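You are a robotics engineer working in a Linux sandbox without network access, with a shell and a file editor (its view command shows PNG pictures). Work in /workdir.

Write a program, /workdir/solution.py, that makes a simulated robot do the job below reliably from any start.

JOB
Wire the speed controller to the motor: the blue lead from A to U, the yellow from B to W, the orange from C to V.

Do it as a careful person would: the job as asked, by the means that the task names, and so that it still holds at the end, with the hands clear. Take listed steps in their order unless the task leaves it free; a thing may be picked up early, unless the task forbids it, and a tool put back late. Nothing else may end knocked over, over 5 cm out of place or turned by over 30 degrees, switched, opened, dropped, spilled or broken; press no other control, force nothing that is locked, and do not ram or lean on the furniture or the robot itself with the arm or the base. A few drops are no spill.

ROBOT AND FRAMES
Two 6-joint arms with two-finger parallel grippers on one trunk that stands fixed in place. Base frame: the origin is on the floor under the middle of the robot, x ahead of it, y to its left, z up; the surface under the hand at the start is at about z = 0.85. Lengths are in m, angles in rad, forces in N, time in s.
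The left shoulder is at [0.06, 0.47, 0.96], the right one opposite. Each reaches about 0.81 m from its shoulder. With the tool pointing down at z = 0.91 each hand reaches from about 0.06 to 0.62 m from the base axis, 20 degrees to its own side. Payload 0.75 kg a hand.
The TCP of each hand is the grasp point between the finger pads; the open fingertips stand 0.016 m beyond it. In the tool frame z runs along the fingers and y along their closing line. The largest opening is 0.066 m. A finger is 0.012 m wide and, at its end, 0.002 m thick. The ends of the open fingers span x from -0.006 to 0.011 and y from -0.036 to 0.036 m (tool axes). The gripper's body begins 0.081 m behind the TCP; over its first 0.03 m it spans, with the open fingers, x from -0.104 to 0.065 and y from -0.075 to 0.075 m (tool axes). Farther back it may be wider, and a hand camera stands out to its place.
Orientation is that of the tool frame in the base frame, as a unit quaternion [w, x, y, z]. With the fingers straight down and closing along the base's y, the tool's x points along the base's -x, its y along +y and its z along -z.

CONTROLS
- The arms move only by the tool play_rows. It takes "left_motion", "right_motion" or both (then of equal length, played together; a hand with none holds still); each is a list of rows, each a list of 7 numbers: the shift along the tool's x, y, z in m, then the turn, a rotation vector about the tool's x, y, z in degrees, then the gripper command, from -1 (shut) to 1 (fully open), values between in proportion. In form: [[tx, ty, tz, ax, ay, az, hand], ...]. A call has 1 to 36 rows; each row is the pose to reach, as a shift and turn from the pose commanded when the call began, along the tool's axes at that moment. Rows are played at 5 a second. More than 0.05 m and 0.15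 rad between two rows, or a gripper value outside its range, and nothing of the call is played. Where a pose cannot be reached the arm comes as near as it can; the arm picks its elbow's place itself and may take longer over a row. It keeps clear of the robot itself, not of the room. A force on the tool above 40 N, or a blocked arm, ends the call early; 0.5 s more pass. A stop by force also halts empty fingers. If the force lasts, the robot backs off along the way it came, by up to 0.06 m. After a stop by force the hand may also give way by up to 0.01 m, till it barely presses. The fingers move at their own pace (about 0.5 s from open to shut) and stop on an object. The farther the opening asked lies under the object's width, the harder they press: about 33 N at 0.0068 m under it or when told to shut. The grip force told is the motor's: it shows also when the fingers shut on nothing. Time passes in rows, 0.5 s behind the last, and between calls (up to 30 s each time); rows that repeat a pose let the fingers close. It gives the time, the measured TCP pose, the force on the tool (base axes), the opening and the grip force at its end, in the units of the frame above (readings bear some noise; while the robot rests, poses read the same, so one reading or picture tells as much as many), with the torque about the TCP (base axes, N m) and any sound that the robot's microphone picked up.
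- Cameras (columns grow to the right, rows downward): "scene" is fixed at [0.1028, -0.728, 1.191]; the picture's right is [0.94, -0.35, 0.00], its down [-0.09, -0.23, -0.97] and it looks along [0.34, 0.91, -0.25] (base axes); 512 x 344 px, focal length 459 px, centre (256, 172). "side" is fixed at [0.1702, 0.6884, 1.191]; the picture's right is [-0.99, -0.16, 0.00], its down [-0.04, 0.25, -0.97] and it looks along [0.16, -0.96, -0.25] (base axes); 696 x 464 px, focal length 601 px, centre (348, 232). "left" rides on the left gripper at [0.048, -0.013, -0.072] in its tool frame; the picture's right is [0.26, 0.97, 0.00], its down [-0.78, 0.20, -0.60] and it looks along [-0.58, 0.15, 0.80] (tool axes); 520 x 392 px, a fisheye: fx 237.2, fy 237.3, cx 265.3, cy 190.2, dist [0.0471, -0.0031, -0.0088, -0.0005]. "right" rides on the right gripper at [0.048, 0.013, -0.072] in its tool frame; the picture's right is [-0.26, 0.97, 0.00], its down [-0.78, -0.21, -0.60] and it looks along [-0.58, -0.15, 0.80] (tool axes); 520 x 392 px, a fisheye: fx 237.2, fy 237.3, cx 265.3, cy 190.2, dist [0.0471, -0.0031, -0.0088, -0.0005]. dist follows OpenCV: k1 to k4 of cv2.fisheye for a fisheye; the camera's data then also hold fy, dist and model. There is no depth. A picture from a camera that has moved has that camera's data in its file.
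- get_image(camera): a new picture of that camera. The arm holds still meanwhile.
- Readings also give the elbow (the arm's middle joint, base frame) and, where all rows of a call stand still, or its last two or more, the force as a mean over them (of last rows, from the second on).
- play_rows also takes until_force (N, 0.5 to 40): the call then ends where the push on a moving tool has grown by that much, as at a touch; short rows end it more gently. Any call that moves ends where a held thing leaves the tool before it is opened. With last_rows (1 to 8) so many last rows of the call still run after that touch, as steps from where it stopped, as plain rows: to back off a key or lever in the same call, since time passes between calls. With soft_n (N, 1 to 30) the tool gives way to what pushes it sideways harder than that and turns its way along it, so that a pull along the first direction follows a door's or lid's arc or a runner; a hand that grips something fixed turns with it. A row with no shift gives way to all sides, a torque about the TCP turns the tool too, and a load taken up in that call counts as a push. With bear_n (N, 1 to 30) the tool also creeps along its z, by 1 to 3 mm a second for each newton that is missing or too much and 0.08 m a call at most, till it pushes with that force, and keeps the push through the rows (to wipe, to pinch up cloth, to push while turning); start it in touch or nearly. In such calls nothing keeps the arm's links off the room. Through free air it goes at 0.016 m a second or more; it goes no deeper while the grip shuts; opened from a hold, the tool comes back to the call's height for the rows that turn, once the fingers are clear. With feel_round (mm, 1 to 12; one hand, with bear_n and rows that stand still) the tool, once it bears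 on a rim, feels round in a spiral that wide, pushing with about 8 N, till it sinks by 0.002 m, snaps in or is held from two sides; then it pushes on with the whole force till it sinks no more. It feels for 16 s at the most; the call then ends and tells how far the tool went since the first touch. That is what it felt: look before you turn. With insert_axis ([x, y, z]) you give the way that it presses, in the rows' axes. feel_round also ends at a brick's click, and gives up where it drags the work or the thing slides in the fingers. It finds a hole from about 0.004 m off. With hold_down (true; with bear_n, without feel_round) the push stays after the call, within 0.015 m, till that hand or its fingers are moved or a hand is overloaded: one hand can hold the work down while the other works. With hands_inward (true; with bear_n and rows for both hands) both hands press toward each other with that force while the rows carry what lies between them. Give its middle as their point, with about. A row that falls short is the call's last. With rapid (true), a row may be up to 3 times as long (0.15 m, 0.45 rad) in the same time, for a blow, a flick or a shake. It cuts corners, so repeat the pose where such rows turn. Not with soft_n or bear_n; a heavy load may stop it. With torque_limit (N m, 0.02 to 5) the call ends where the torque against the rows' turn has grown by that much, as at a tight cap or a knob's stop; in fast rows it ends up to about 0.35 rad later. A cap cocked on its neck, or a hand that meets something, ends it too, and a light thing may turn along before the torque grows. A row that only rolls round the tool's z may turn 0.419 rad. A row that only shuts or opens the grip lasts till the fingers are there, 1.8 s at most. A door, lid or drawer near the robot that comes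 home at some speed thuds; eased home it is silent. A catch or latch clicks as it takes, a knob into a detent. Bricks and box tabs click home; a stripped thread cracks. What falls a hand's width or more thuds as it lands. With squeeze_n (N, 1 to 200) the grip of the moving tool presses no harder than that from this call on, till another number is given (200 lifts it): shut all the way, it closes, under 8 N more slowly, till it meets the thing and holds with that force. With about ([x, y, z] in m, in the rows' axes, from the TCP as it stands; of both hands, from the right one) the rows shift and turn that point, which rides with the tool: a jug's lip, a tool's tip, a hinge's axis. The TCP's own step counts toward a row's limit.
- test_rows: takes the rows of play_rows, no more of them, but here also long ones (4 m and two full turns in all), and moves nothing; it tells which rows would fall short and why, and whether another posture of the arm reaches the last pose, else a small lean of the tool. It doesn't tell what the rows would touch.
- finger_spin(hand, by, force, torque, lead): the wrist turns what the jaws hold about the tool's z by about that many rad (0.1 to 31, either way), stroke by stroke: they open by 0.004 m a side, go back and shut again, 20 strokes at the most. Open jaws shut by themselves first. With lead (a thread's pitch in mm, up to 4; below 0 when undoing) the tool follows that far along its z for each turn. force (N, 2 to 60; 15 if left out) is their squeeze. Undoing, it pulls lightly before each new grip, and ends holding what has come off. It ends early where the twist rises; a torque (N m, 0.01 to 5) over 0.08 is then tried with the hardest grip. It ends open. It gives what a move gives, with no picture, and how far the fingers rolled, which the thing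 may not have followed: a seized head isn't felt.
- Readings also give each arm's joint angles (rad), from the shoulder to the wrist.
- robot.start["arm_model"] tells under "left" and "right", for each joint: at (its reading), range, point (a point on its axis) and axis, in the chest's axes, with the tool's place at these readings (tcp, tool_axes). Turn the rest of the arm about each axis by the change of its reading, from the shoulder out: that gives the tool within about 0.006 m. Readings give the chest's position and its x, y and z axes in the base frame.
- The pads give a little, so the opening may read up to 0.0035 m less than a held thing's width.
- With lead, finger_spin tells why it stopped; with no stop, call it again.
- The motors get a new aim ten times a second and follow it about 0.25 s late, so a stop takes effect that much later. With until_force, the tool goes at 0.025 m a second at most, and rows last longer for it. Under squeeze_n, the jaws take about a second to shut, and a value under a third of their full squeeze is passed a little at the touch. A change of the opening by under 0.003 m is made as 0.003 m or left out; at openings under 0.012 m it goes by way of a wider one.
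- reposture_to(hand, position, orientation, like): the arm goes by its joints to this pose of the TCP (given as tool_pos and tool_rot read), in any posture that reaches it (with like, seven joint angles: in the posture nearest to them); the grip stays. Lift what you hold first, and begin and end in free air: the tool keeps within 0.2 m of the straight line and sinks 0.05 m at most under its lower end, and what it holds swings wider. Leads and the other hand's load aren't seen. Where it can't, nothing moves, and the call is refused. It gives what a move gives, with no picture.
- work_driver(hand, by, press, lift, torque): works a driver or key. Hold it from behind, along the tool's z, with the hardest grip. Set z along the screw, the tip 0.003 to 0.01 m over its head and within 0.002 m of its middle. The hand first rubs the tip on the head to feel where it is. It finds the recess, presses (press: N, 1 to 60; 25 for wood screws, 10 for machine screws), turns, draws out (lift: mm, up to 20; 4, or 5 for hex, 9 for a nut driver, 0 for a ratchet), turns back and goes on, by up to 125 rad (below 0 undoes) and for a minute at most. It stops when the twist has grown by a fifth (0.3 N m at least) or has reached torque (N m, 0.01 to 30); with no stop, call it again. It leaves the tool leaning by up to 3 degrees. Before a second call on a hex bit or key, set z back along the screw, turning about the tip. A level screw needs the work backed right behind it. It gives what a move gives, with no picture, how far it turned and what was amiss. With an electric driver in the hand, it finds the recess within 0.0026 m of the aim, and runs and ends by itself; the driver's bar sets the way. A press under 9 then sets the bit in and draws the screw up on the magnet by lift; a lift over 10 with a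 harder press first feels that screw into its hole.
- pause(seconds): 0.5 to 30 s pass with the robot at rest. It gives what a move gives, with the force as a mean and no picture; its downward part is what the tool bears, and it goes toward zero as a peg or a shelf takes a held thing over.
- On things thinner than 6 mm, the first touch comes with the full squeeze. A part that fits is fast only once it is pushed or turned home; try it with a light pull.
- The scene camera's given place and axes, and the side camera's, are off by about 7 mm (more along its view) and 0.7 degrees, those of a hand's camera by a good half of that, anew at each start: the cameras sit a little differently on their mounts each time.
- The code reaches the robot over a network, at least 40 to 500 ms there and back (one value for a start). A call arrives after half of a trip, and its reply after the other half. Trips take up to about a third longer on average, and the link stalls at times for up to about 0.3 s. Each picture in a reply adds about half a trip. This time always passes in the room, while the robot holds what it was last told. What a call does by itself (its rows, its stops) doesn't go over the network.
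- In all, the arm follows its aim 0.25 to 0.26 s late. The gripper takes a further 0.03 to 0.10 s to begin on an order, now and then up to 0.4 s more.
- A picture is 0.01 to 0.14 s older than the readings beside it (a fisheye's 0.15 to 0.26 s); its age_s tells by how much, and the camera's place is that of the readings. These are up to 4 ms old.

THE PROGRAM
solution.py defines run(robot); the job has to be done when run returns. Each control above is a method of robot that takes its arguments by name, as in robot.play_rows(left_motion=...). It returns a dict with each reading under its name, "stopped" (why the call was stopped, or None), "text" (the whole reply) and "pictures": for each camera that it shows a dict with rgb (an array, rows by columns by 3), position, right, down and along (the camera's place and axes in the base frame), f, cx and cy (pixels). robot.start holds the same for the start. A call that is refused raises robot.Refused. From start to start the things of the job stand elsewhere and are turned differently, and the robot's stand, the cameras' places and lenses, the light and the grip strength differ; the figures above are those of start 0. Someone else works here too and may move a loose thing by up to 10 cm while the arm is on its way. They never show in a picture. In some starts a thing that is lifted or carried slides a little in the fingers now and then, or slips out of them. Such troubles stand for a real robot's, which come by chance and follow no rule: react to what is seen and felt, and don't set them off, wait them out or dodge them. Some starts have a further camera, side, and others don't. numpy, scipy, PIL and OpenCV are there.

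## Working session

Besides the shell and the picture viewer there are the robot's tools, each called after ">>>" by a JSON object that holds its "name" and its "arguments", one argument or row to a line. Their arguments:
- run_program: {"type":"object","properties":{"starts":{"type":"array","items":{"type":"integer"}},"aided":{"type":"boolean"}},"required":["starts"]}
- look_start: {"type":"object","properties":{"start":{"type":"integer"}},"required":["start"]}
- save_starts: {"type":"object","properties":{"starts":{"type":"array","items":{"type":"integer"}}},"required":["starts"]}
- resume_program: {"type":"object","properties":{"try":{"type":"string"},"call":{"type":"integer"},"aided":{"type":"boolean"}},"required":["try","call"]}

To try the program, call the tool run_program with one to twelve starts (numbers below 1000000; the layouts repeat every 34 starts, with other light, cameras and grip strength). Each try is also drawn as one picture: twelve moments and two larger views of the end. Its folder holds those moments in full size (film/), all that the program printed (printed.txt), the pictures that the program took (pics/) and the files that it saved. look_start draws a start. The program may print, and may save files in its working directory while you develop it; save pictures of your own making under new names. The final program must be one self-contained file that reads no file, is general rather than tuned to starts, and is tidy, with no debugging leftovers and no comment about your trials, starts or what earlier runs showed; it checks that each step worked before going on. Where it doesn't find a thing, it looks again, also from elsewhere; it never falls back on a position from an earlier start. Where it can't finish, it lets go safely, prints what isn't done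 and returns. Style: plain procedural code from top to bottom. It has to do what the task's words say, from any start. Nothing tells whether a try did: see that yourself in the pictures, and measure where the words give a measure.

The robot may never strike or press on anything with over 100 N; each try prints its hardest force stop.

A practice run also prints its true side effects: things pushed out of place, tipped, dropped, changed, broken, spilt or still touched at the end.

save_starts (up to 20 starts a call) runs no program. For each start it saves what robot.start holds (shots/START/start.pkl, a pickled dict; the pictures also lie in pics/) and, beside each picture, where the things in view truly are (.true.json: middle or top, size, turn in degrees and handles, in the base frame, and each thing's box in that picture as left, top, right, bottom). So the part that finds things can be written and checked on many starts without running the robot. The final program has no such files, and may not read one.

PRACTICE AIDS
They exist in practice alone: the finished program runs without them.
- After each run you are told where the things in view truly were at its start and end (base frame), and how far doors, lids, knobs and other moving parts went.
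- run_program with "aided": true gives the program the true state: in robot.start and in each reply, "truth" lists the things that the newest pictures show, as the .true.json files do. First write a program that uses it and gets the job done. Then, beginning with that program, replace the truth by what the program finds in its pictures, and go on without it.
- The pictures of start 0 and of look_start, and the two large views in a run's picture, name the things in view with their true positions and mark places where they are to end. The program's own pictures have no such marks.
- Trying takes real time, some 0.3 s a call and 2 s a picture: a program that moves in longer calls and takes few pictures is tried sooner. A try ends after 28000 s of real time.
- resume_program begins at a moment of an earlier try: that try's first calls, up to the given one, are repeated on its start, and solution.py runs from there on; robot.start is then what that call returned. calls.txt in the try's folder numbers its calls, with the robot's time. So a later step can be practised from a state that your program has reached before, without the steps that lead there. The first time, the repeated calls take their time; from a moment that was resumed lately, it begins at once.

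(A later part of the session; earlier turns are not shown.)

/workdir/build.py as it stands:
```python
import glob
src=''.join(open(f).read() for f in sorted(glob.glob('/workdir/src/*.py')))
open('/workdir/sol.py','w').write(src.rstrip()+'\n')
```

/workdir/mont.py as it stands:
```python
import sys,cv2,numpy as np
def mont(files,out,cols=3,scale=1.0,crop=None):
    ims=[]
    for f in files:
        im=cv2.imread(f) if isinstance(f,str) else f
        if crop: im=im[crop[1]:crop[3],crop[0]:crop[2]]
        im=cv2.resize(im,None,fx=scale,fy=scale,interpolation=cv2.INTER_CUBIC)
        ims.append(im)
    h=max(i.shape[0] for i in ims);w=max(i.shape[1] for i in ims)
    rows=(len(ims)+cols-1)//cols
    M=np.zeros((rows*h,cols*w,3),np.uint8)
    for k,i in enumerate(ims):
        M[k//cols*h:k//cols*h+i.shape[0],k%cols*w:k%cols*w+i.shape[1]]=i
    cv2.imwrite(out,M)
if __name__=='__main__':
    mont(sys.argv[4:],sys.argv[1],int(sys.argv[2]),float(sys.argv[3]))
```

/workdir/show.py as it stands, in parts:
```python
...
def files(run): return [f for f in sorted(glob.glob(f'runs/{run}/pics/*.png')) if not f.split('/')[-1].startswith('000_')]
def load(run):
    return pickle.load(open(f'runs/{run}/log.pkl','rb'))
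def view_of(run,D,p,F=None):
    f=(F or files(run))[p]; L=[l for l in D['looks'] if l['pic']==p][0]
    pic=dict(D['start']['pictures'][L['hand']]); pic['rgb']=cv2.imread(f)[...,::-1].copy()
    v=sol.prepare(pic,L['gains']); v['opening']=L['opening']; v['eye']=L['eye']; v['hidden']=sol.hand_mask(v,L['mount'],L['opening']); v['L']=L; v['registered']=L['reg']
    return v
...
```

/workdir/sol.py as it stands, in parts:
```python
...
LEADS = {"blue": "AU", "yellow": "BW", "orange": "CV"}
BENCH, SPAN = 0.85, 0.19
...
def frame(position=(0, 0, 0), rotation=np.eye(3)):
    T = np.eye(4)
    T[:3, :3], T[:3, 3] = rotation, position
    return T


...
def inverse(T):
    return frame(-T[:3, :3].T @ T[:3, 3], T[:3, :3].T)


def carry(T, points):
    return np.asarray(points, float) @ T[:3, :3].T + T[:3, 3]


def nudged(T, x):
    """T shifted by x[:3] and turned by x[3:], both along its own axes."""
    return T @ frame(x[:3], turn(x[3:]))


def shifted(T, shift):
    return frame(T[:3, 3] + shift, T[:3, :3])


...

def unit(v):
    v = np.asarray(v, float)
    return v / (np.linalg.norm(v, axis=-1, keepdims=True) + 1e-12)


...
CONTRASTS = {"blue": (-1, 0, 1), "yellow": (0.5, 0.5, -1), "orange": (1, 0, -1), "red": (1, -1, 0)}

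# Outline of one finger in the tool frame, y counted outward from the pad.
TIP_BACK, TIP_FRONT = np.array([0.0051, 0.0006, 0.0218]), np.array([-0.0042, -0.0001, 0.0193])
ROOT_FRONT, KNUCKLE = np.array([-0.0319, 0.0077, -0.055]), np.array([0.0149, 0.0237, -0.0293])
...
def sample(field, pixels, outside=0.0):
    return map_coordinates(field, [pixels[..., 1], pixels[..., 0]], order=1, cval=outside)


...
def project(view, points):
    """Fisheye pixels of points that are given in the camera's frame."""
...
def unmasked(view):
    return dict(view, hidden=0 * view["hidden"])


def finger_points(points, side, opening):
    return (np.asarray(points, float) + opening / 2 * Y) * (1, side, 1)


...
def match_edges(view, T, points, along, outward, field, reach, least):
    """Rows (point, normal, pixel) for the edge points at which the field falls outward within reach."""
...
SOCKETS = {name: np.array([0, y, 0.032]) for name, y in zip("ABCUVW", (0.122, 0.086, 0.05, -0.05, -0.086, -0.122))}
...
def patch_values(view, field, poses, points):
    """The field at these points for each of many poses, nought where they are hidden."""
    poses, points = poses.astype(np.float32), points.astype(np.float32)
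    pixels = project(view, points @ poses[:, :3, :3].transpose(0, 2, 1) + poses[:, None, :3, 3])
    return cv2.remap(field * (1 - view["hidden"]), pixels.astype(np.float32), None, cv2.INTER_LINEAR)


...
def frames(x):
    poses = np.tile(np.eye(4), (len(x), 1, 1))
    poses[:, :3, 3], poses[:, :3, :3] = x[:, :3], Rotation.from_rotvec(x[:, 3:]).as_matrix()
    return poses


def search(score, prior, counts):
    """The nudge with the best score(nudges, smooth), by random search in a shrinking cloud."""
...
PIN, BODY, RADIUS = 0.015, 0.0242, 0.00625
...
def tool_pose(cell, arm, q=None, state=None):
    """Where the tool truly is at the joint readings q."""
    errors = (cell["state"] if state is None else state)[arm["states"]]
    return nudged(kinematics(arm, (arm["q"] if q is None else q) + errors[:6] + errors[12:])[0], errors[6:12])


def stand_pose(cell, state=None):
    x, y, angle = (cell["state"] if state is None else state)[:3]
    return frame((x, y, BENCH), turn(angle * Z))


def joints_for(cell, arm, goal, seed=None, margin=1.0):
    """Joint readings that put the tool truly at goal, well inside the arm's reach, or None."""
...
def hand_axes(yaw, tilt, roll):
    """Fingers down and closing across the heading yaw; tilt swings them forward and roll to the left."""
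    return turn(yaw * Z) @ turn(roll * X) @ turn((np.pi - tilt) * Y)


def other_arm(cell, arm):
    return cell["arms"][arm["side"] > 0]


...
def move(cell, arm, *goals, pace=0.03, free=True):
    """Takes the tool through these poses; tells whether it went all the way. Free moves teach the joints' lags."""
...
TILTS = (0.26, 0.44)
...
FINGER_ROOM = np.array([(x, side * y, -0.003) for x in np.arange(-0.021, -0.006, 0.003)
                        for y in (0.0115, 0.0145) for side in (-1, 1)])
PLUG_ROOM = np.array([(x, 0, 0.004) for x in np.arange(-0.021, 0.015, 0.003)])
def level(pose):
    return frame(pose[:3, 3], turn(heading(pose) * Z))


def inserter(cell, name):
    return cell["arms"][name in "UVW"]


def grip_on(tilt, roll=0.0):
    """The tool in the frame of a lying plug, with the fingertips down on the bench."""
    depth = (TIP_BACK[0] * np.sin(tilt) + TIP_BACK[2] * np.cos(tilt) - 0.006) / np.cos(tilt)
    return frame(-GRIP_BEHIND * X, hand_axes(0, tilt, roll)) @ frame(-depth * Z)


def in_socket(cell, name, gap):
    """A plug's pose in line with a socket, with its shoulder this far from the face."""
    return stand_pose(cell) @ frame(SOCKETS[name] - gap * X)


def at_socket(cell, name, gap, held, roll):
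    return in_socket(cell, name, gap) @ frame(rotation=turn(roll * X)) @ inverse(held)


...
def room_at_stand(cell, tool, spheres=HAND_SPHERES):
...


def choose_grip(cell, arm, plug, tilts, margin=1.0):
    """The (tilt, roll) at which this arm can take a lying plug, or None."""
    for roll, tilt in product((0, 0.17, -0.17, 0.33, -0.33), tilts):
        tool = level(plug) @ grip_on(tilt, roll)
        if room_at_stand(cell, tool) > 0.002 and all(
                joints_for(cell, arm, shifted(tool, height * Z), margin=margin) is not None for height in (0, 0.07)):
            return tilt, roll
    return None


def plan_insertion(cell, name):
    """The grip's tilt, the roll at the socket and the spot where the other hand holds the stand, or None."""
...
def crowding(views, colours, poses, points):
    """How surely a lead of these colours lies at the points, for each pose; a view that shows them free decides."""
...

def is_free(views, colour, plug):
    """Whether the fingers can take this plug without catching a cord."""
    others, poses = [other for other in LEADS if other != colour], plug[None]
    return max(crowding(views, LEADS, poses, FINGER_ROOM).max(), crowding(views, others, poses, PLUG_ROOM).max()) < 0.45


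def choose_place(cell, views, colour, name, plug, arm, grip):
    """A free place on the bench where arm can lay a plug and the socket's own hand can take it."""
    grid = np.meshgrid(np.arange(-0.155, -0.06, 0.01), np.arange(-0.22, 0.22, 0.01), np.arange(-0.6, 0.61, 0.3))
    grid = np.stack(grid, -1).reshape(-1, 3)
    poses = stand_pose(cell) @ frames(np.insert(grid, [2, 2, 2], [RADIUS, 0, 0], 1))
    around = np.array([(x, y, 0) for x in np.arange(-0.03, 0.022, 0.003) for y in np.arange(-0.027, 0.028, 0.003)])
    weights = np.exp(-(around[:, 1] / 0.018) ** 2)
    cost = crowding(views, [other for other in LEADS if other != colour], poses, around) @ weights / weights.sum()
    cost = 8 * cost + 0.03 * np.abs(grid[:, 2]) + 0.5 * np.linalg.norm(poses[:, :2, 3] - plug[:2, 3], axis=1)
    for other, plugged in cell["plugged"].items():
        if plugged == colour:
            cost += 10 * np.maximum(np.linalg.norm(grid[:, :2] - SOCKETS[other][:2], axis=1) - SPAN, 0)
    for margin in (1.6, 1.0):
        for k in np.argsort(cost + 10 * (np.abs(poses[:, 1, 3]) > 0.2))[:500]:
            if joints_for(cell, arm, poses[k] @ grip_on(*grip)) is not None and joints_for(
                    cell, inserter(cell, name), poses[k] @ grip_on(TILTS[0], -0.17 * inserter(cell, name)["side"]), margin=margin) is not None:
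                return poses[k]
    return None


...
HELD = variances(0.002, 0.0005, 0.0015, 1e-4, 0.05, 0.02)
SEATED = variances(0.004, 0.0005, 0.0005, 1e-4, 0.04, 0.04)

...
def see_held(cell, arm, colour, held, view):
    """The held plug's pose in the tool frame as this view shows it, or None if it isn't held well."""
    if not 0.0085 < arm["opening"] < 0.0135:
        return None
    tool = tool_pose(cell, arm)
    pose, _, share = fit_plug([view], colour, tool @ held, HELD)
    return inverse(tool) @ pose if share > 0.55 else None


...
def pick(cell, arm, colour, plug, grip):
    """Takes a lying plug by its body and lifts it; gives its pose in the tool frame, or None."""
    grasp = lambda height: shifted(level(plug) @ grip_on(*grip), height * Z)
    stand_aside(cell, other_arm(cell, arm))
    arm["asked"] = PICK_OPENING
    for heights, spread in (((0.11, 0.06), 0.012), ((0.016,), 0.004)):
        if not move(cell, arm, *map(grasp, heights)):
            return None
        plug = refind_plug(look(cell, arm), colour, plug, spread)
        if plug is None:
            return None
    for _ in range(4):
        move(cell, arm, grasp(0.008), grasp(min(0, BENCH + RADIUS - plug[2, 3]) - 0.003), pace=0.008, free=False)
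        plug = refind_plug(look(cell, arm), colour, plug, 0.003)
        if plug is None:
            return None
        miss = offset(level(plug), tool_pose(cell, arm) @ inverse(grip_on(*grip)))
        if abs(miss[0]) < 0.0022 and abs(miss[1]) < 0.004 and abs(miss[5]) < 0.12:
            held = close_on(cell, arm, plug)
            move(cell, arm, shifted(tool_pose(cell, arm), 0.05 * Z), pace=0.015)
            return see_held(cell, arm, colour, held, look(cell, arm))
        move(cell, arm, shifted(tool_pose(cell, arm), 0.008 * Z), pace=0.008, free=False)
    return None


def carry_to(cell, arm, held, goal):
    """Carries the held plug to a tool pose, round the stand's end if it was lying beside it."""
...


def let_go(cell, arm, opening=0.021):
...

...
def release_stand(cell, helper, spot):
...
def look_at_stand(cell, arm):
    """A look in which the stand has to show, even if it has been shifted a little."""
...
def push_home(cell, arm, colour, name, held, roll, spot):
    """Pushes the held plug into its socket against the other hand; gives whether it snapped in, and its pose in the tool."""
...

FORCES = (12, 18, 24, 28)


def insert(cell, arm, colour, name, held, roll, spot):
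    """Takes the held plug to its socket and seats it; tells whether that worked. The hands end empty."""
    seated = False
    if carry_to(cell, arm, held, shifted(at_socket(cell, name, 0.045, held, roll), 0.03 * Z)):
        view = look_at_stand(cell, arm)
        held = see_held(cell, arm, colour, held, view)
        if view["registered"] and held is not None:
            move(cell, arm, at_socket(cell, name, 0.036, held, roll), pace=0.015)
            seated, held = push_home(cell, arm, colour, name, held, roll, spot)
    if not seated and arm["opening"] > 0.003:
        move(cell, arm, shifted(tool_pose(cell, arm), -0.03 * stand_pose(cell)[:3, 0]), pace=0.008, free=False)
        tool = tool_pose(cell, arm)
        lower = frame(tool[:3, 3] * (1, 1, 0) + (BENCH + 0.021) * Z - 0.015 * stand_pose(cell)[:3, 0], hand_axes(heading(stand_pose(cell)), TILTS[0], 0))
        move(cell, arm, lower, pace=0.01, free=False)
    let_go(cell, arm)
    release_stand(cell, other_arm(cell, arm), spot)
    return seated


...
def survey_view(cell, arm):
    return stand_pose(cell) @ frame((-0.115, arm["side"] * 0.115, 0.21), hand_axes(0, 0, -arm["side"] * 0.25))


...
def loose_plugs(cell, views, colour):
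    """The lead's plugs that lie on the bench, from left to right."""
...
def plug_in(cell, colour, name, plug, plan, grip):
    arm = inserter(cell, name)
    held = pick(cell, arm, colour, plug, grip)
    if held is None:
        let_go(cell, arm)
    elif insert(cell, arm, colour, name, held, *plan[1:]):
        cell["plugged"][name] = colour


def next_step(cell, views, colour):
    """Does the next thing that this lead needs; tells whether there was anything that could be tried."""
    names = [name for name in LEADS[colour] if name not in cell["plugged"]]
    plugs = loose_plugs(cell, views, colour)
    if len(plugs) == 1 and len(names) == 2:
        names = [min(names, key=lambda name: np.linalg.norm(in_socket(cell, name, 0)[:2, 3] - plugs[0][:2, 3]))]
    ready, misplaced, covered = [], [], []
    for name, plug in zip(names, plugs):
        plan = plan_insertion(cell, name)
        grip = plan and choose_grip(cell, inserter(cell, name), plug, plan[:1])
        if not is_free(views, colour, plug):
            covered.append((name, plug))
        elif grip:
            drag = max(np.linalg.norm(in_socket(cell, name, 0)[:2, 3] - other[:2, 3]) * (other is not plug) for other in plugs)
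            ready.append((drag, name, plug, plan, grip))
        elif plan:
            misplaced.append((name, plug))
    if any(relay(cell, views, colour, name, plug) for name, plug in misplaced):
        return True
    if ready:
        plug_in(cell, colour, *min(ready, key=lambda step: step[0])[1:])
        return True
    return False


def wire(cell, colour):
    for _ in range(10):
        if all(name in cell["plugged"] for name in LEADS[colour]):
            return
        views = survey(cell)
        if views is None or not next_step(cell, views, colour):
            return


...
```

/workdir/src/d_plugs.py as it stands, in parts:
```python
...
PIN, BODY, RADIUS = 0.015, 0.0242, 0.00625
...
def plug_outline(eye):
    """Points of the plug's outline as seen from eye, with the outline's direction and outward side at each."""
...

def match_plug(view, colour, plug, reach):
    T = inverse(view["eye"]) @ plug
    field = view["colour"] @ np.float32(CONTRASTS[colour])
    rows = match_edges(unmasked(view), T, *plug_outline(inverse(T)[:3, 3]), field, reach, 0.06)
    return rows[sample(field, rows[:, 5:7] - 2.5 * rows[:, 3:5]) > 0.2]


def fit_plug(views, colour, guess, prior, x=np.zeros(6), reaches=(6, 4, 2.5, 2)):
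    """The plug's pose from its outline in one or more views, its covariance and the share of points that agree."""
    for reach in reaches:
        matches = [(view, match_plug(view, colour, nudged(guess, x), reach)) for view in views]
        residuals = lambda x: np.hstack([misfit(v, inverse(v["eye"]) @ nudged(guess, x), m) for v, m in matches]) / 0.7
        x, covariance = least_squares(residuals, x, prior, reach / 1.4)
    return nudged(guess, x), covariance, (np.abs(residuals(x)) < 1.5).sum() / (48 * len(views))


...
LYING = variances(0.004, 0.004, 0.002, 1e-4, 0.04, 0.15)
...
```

View /workdir/v/a.png

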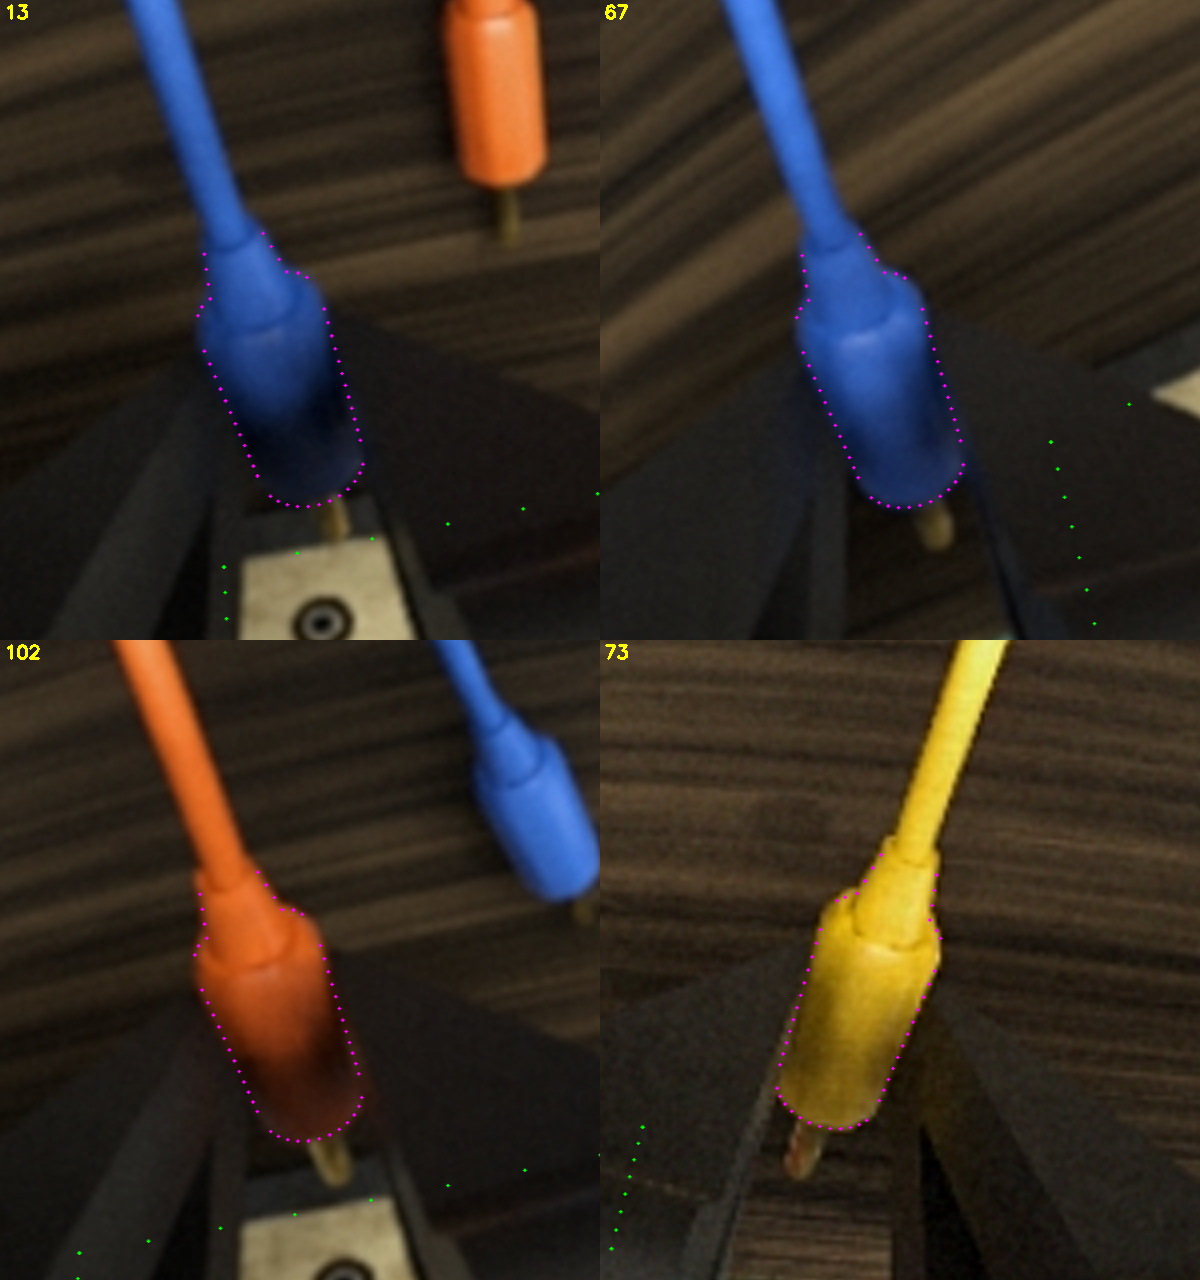

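```bash
cd /workdir && python3 show.py 011_start7 25 26 86 87 -s 1.4
```

```text
(no output)
```

View /workdir/v/a.png

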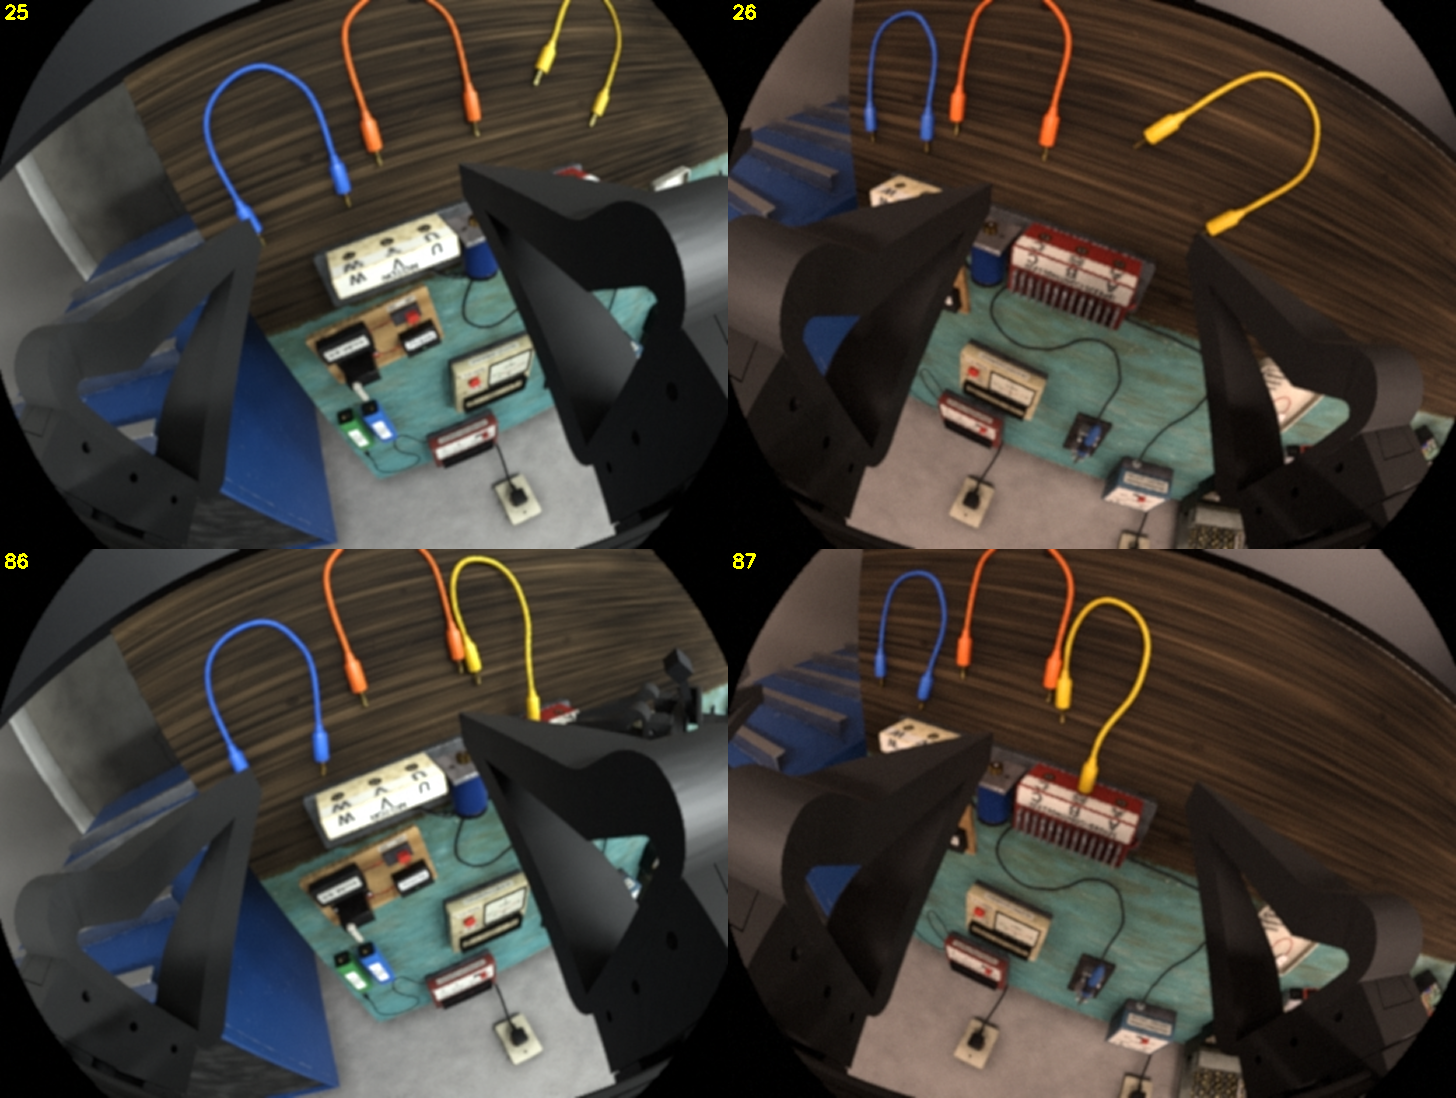

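```bash
cd /workdir && python3 - <<'E'
s=open('src/d_plugs.py').read()
a=s.index('def match_plug'); b=s.index('def fit_plug')
s=s[:a]+'''def match_plug(view, colour, plug, reach):
    """Rows that tie the plug's outline to the picture; its colour has to show inside them, in light or in shadow."""
    T = inverse(view["eye"]) @ plug
    field = view["colour"] @ np.float32(CONTRASTS[colour])
    rows = match_edges(unmasked(view), T, *plug_outline(inverse(T)[:3, 3]), field, reach, 0.025)
    inside = rows[:, 5:7] - 2.5 * rows[:, 3:5]
    return rows[sample(field, inside) > 0.02 + PURITY[colour] * sample(view["colour"].max(2), inside)]


'''+s[b:]
open('src/d_plugs.py','w').write(s)
s=open('src/b_pictures.py').read()
s=s.replace('''
# Outline of one finger''','''PURITY = {"blue": 0.3, "yellow": 0.42, "orange": 0.5}

# Outline of one finger''')
open('src/b_pictures.py','w').write(s)
E
python3 build.py; cat > t7.py <<'E'
import sys,numpy as np,sol,show
from sol import *
np.set_printoptions(linewidth=200,precision=1,suppress=True)
rng=np.random.default_rng(0)
for run in sys.argv[1:]:
    D=show.load(run); F=show.files(run); R={}
    for L in D['looks']:
        if L['by'] not in('pick','look_at_stand') or not L['fits']: continue
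        v=show.view_of(run,D,L['pic'],F); col,pose,share=L['fits'][-1]; held=L['opening']<0.014
        prior=HELD if held else LYING
        r=[fit_plug([v],col,nudged(pose,np.sqrt(np.diag(prior))*rng.normal(size=6)*0.6),prior) for k in range(3)]
        pix=np.array([project(v,carry(inverse(v['eye'])@p[0],[[0,0,0],[-BODY,0,0]])).ravel() for p in r])
        fake=fit_plug([v],col,nudged(pose,[0.0,0.03,0,0,0,0]),prior)[2]
        R.setdefault((col,L['hand'],held),[]).append((share*100,100*min(p[2] for p in r),pix.std(0).max(),fake*100))
    for k,r in R.items(): r=np.array(r); print(run,k,len(r),'mean',r.mean(0),'min',r.min(0),'max',r.max(0))
E
python3 t7.py 011_start0 011_start7
```

```text
011_start0 ('blue', 'right', False) 30 mean [94.7 84.9  1.8  0. ] min [64.6 35.4  0.   0. ] max [100.  100.    9.5   0. ]
011_start0 ('blue', 'right', True) 10 mean [49.6 86.5  0.1  0. ] min [41.7 81.2  0.   0. ] max [72.9 89.6  0.3  0. ]
011_start0 ('yellow', 'left', False) 3 mean [99.3 81.2  1.6  2.8] min [97.9 43.8  0.1  0. ] max [100.  100.    4.6   8.3]
011_start0 ('yellow', 'left', True) 5 mean [ 98.8 100.    0.1   0. ] min [ 95.8 100.    0.    0. ] max [100.  100.    0.1   0. ]
011_start0 ('orange', 'right', False) 9 mean [98.6 86.8  1.2  0. ] min [91.7 27.1  0.   0. ] max [100.  100.    5.7   0. ]
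011_start0 ('orange', 'right', True) 3 mean [50.  74.3  0.3  0. ] min [47.9 66.7  0.2  0. ] max [52.1 81.2  0.4  0. ]
011_start7 ('blue', 'right', False) 12 mean [85.9 93.2  0.9  0. ] min [52.1 43.8  0.   0. ] max [100.  100.    7.5   0. ]
011_start7 ('blue', 'right', True) 3 mean [41.  73.6  0.1  0. ] min [37.5 72.9  0.1  0. ] max [43.8 75.   0.2  0. ]
011_start7 ('blue', 'left', False) 19 mean [91.6 72.9  3.   0. ] min [77.1 20.8  0.   0. ] max [100.  100.    9.9   0. ]
011_start7 ('blue', 'left', True) 6 mean [49.  96.9  0.1  0. ] min [43.8 89.6  0.1  0. ] max [ 52.1 100.    0.3   0. ]
011_start7 ('yellow', 'left', False) 6 mean [97.9 72.6  3.6  0. ] min [87.5 16.7  0.   0. ] max [100.  100.   11.5   0. ]
011_start7 ('yellow', 'left', True) 7 mean [78.9 95.5  0.2  0. ] min [62.5 91.7  0.1  0. ] max [ 97.9 100.    0.2   0. ]
011_start7 ('orange', 'right', False) 30 mean [98.9 84.7  1.8  0. ] min [81.2 25.   0.1  0. ] max [100.  100.   10.7   0. ]
011_start7 ('orange', 'right', True) 11 mean [47.  63.3  0.2  0. ] min [37.5 41.7  0.1  0. ] max [56.2 75.   0.3  0. ]
```

```bash
cd /workdir && cat > ed.py <<'E'
def sub(f,a,b,count=1):
    p='/workdir/src/'+f+'.py'; s=open(p).read()
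    assert a in s,(f,a)
    open(p,'w').write(s.replace(a,b) if count==0 else s.replace(a,b,count))
def fun(f,name,new):
    """replace top-level function name by new text ('' deletes)"""
    import re
    p='/workdir/src/'+f+'.py'; s=open(p).read()
    a=s.index('def '+name+'('); m=re.search(r'\n\n\n(?=\S)',s[a:]); b=a+m.end() if m else len(s)
    open(p,'w').write(s[:a]+(new.strip('\n')+'\n\n\n' if new.strip() else '')+s[b:])
E
python3 - <<'E'
from ed import *
sub('b_pictures','"orange": 0.5}','"orange": 0.42}')
sub('h_handling','return inverse(tool) @ pose if share > 0.55 else None','return inverse(tool) @ pose if share > 0.4 else None')
sub('h_handling','for heights, spread in (((0.11, 0.06), 0.012), ((0.016,), 0.004)):\n        if not move(cell, arm, *map(grasp, heights)):','for height, spread in ((0.065, 0.012), (0.016, 0.004)):\n        if not move(cell, arm, grasp(height)):')
sub('h_handling','''FORCES = (12, 18, 24, 28)


''','')
sub('h_handling','SEATED =','FORCES = (19, 25, 28)\nSEATED =')
fun('h_handling','lay','''
def put_down(cell, arm):
    """Ends a try that went wrong: whatever the fingers still hold is set on the bench before they open."""
    if arm["asked"] == 0 and arm["opening"] > 0.002:
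        stand, tool = stand_pose(cell), tool_pose(cell, arm)
        x, y, _ = carry(inverse(stand), tool[:3, 3])
        tool = shifted(tool, -max(0, x + 0.06) * (abs(y) < 0.19) * stand[:3, 0])
        lowest = min(carry(tool, finger_points(TIP_BACK, side, arm["opening"]))[2] for side in (-1, 1))
        move(cell, arm, tool, shifted(tool, (BENCH + 0.002 - lowest) * Z), pace=0.01, free=False)
    let_go(cell, arm)


def lay(cell, arm, held, place, grip):
    tool = place @ grip_on(*grip)
    if carry_to(cell, arm, held, shifted(tool, 0.04 * Z)) and move(cell, arm, shifted(tool, -0.001 * Z), pace=0.01, free=False):
        let_go(cell, arm)
    else:
        put_down(cell, arm)
''')
fun('h_handling','insert','''
def insert(cell, arm, colour, name, held, roll, spot):
    """Takes the held plug to its socket and seats it; tells whether that worked. The hands end empty."""
    seated = False
    if carry_to(cell, arm, held, shifted(at_socket(cell, name, 0.045, held, roll), 0.03 * Z)):
        view = look_at_stand(cell, arm)
        held = see_held(cell, arm, colour, held, view)
        if view["registered"] and held is not None:
            move(cell, arm, at_socket(cell, name, 0.036, held, roll), pace=0.015)
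            seated, held = push_home(cell, arm, colour, name, held, roll, spot)
    if seated:
        let_go(cell, arm)
    else:
        put_down(cell, arm)
    release_stand(cell, other_arm(cell, arm), spot)
    return seated
''')
fun('g_planning','is_free','''
def is_free(views, colour, plug):
    """Whether the fingers can take this plug without catching a cord."""
    others, nearest = [other for other in LEADS if other != colour], min(views, key=lambda view: apart(view["eye"], plug))
    own = patch_values(nearest, nearest[colour], inverse(nearest["eye"]) @ plug[None], FINGER_ROOM)
    return max(own.max(), crowding(views, others, plug[None], np.vstack([FINGER_ROOM, PLUG_ROOM])).max()) < 0.45
''')
fun('g_planning','choose_place','''
def choose_place(cell, views, colour, name, plug, partner, arm, grip):
    """A free place where arm can lay a plug for the socket's own hand, within the cord's span of its partner."""
    grid = np.meshgrid(np.arange(-0.155, -0.06, 0.01), np.arange(-0.22, 0.22, 0.01), np.arange(-0.6, 0.61, 0.3))
    grid = np.stack(grid, -1).reshape(-1, 3)
    poses, taker = stand_pose(cell) @ frames(np.insert(grid, [2, 2, 2], [RADIUS, 0, 0], 1)), inserter(cell, name)
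    around = np.array([(x, y, 0) for x in np.arange(-0.03, 0.022, 0.003) for y in np.arange(-0.03, 0.031, 0.003)])
    weights = np.exp(-(around[:, 1] / 0.02) ** 2)
    cost = 8 * crowding(views, [other for other in LEADS if other != colour], poses, around) @ weights / weights.sum()
    cost += 0.03 * np.abs(grid[:, 2]) + 0.3 * np.linalg.norm(poses[:, :2, 3] - plug[:2, 3], axis=1)
    other_name = LEADS[colour].replace(name, "")
    cost += 10 * np.maximum(0.04 - taker["side"] * (grid[:, 1] - SOCKETS[other_name][1]), 0)
    if partner is not None:
        too_far = np.maximum(np.linalg.norm(poses[:, :2, 3] - partner[:2, 3], axis=1) - SPAN, 0)
        cost += too_far * (20 if other_name in cell["plugged"] else 2)
    for margin in (1.6, 1.0):
        for k in np.argsort(cost + 10 * (taker["side"] * poses[:, 1, 3] < -0.15))[:500]:
            taking = poses[k] @ grip_on(TILTS[0], -0.17 * taker["side"])
            if reaches(cell, arm, poses[k] @ grip_on(*grip), 0.7) and reaches(cell, taker, taking, margin):
                return poses[k]
    return None
''')
fun('g_planning','choose_grip','''
def reaches(cell, arm, tool, margin):
    """Whether the arm reaches this pose and the one from which it comes down on it."""
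    return all(joints_for(cell, arm, shifted(tool, height * Z), margin=margin) is not None for height in (0.065, 0))


def choose_grip(cell, arm, plug, tilts):
    """The (tilt, roll) at which this arm can take a lying plug, or None."""
    for roll, tilt in product((0, 0.17, -0.17, 0.33, -0.33), tilts):
        tool = level(plug) @ grip_on(tilt, roll)
        if room_at_stand(cell, tool) > 0.002 and reaches(cell, arm, tool, 0.7):
            return tilt, roll
    return None
''')
sub('a_geometry','def unit(v):','''def apart(a, b):
    """The distance between two frames' origins."""
    return np.linalg.norm(a[:3, 3] - b[:3, 3])


def unit(v):''')
sub('i_wiring','frame((-0.115, arm["side"] * 0.115, 0.21), hand_axes(0, 0, -arm["side"] * 0.25))','frame((-0.095, arm["side"] * 0.115, 0.25), hand_axes(0, 0, -arm["side"] * 0.17))')
fun('i_wiring','relay','''
def relay(cell, views, colour, name, plug, partner):
    """Lays a plug where the hand that serves its socket can take it; tells whether either hand could try."""
    for arm in (other_arm(cell, inserter(cell, name)), inserter(cell, name)):
        grip = choose_grip(cell, arm, plug, TILTS + (0.05,))
        place = grip and choose_place(cell, views, colour, name, plug, partner, arm, grip)
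        if place is not None:
            held = pick(cell, arm, colour, plug, grip)
            if held is None:
                put_down(cell, arm)
            else:
                lay(cell, arm, held, place, grip)
            return True
    return False
''')
sub('i_wiring','''    if held is None:
        let_go(cell, arm)
    elif''','''    if held is None:
        put_down(cell, arm)
    elif''')
fun('i_wiring','next_step','''
def upset(cell, name, partner):
    """How far a plug that goes to this socket would drag its loose partner along or pass it by."""
    socket = in_socket(cell, name, 0.02)
    passing = 0.02 + inserter(cell, name)["side"] * (inverse(socket) @ partner)[1, 3]
    return max(apart(socket, partner) - SPAN, 3 * passing)


def next_step(cell, views, colour):
    """Does the next thing that this lead needs; tells whether there was anything that could be tried."""
    names, plugs = [name for name in LEADS[colour] if name not in cell["plugged"]], loose_plugs(cell, views, colour)
    if len(plugs) == 1:
        names = [min(names, key=lambda name: apart(in_socket(cell, name, 0), plugs[0]))]
    ends = {name: in_socket(cell, name, 0) for name in cell["plugged"]} | dict(zip(names, plugs))
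    ready, misplaced, covered = [], [], []
    for name, plug in zip(names, plugs):
        plan, partner = plan_insertion(cell, name), ends.get(LEADS[colour].replace(name, ""))
        grip = plan and choose_grip(cell, inserter(cell, name), plug, plan[:1])
        if not is_free(views, colour, plug):
            covered.append((name, plug, partner))
        elif grip:
            ready.append((upset(cell, name, partner) if len(plugs) == 2 else 0, name, plug, plan, grip))
        elif plan:
            misplaced.append((name, plug, partner))
    if len(ready) == 2 and min(ready)[0] > 0.03:
        name = max(names, key=lambda name: apart(in_socket(cell, name, 0), ends[name]))
        misplaced.append((name, ends[name], ends[LEADS[colour].replace(name, "")]))
    if any(relay(cell, views, colour, *end) for end in misplaced):
        return True
    if ready:
        plug_in(cell, colour, *min(ready)[1:])
        return True
    return False
''')
sub('i_wiring','for _ in range(10):','for _ in range(6):')
E
python3 build.py
```

```text
(no output)
```

>>> {"name": "run_program", "arguments": {
  "starts": [0,7],
  "aided": true
}}

```text
start 0: the program ran to its end; ended at 662 s after 360 calls; force stops 0; side effects: none; picture: runs/012_start0/film.png
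truly, at the start (base frame, m): yellow lead middle [0.298, 0.137, 0.853]; yellow plug middle [0.385, 0.169, 0.856], turned -101.0 degrees; yellow plug middle [0.366, 0.075, 0.856], turned -101.0 degrees; orange lead middle [0.288, -0.045, 0.853]; orange plug middle [0.366, 0.003, 0.856], turned -90.0 degrees; orange plug middle [0.366, -0.093, 0.856], turned -90.0 degrees; blue lead middle [0.289, -0.179, 0.853]; blue plug middle [0.367, -0.13, 0.856], turned -89.0 degrees; blue plug middle [0.369, -0.226, 0.856], turned -89.0 degrees; motor test stand middle [0.487, -0.015, 0.883], turned -90.0 degrees; receiver switch middle [0.563, -0.096, 0.873], slid to 0.0 (shut 0.0, open 0.01); servo test board middle [0.595, -0.14, 0.872], turned -84.0 degrees; servo arm middle [0.627, -0.182, 0.899], turned to -0.0 degrees (shut -50.0, open 50.0)
truly, at the end (base frame, m): yellow lead middle [0.335, 0.023, 0.865]; yellow plug middle [0.443, 0.063, 0.882], turned -72.0 degrees; yellow plug middle [0.358, -0.066, 0.856], turned -125.0 degrees; orange lead middle [0.361, -0.031, 0.862]; orange plug middle [0.459, 0.031, 0.882], turned -71.0 degrees; orange plug middle [0.407, -0.107, 0.856], turned -104.0 degrees; blue lead middle [0.335, 0.029, 0.864]; blue plug middle [0.436, 0.099, 0.882], turned -72.0 degrees; blue plug middle [0.348, -0.083, 0.859], turned -146.0 degrees; spares tray middle [0.59, 0.365, 0.857], turned -87.0 degrees; new charge port middle [0.637, 0.337, 0.86], turned -87.0 degrees; motor test stand middle [0.515, -0.004, 0.883], turned -71.0 degrees; servo arm middle [0.672, -0.179, 0.899], turned to -0.0 degrees (shut -50.0, open 50.0); receiver switch middle [0.613, -0.09, 0.873], slid to 0.0 (shut 0.0, open 0.01); servo test board middle [0.642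, -0.135, 0.872], turned -87.0 degrees
truly, parts that move: receiver switch slides from 0 (shut) to 10 (open) mm: 0 at the start, 0 to 0 on the way, 0 at the end; servo arm turns from -50 (shut) to 50 (open) degrees: -0 at the start, -0 to -0 on the way, -0 at the end; tester button slides from 0 (shut) to 3 (open) mm: -0 at the start, -0 to -0 on the way, -0 at the end
Not done: blue in U, yellow in B, yellow in W, orange in V

start 7: the program ran to its end; ended at 646 s after 336 calls; force stops 0; side effects: none; picture: runs/012_start7/film.png
truly, at the start (base frame, m): yellow lead middle [0.254, 0.234, 0.853]; yellow plug middle [0.346, 0.226, 0.856], turned -127.0 degrees; yellow plug middle [0.289, 0.149, 0.856], turned -127.0 degrees; orange lead middle [0.241, 0.013, 0.853]; orange plug middle [0.319, 0.061, 0.856], turned -90.0 degrees; orange plug middle [0.319, -0.035, 0.856], turned -90.0 degrees; blue lead middle [0.266, -0.116, 0.853]; blue plug middle [0.347, -0.071, 0.856], turned -92.0 degrees; blue plug middle [0.343, -0.167, 0.856], turned -92.0 degrees; motor test stand middle [0.437, 0.035, 0.883], turned -90.0 degrees; cover screw middle [0.499, 0.388, 0.854], turned 3.0 degrees; receiver switch middle [0.513, -0.046, 0.873], slid to 0.0 (shut 0.0, open 0.01); cover screw middle [0.511, 0.388, 0.854], turned 3.0 degrees; servo test board middle [0.545, -0.09, 0.872], turned -84.0 degrees; spares tray middle [0.54, 0.415, 0.857], turned -87.0 degrees; servo arm middle [0.577, -0.132, 0.899], turned to -0.0 degrees (shut -50.0, open 50.0)
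truly, at the end (base frame, m): yellow lead middle [0.285, 0.089, 0.865]; yellow plug middle [0.389, 0.115, 0.882], turned -96.0 degrees; yellow plug middle [0.308, -0.009, 0.857], turned -139.0 degrees; orange lead middle [0.302, 0.022, 0.868]; orange plug middle [0.385, 0.079, 0.882], turned -96.0 degrees; orange plug middle [0.362, -0.056, 0.881], turned -94.0 degrees; blue lead middle [0.266, 0.008, 0.853]; blue plug middle [0.339, 0.031, 0.856], turned -110.0 degrees; blue plug middle [0.349, -0.019, 0.856], turned -79.0 degrees; cover screw middle [0.499, 0.388, 0.854], turned 3.0 degrees; cover screw middle [0.511, 0.388, 0.854], turned 3.0 degrees; spares tray middle [0.54, 0.415, 0.857], turned -87.0 degrees; new charge port middle [0.587, 0.387, 0.86], turned -87.0 degrees; motor test stand middle [0.422, 0.025, 0.883], turned -96.0 degrees; new battery plug middle [0.576, 0.448, 0.856], turned -90.0 degrees; servo arm middle [0.577, -0.132, 0.899], turned to -0.0 degrees (shut -50.0, open 50.0)
truly, parts that move: receiver switch slides from 0 (shut) to 10 (open) mm: 0 at the start, 0 to 0 on the way, 0 at the end; servo arm turns from -50 (shut) to 50 (open) degrees: -0 at the start, -0 to -0 on the way, -0 at the end; tester button slides from 0 (shut) to 3 (open) mm: -0 at the start, -0 to -0 on the way, -0 at the end
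Not done: blue in A, blue in U, yellow in W, orange in V
```

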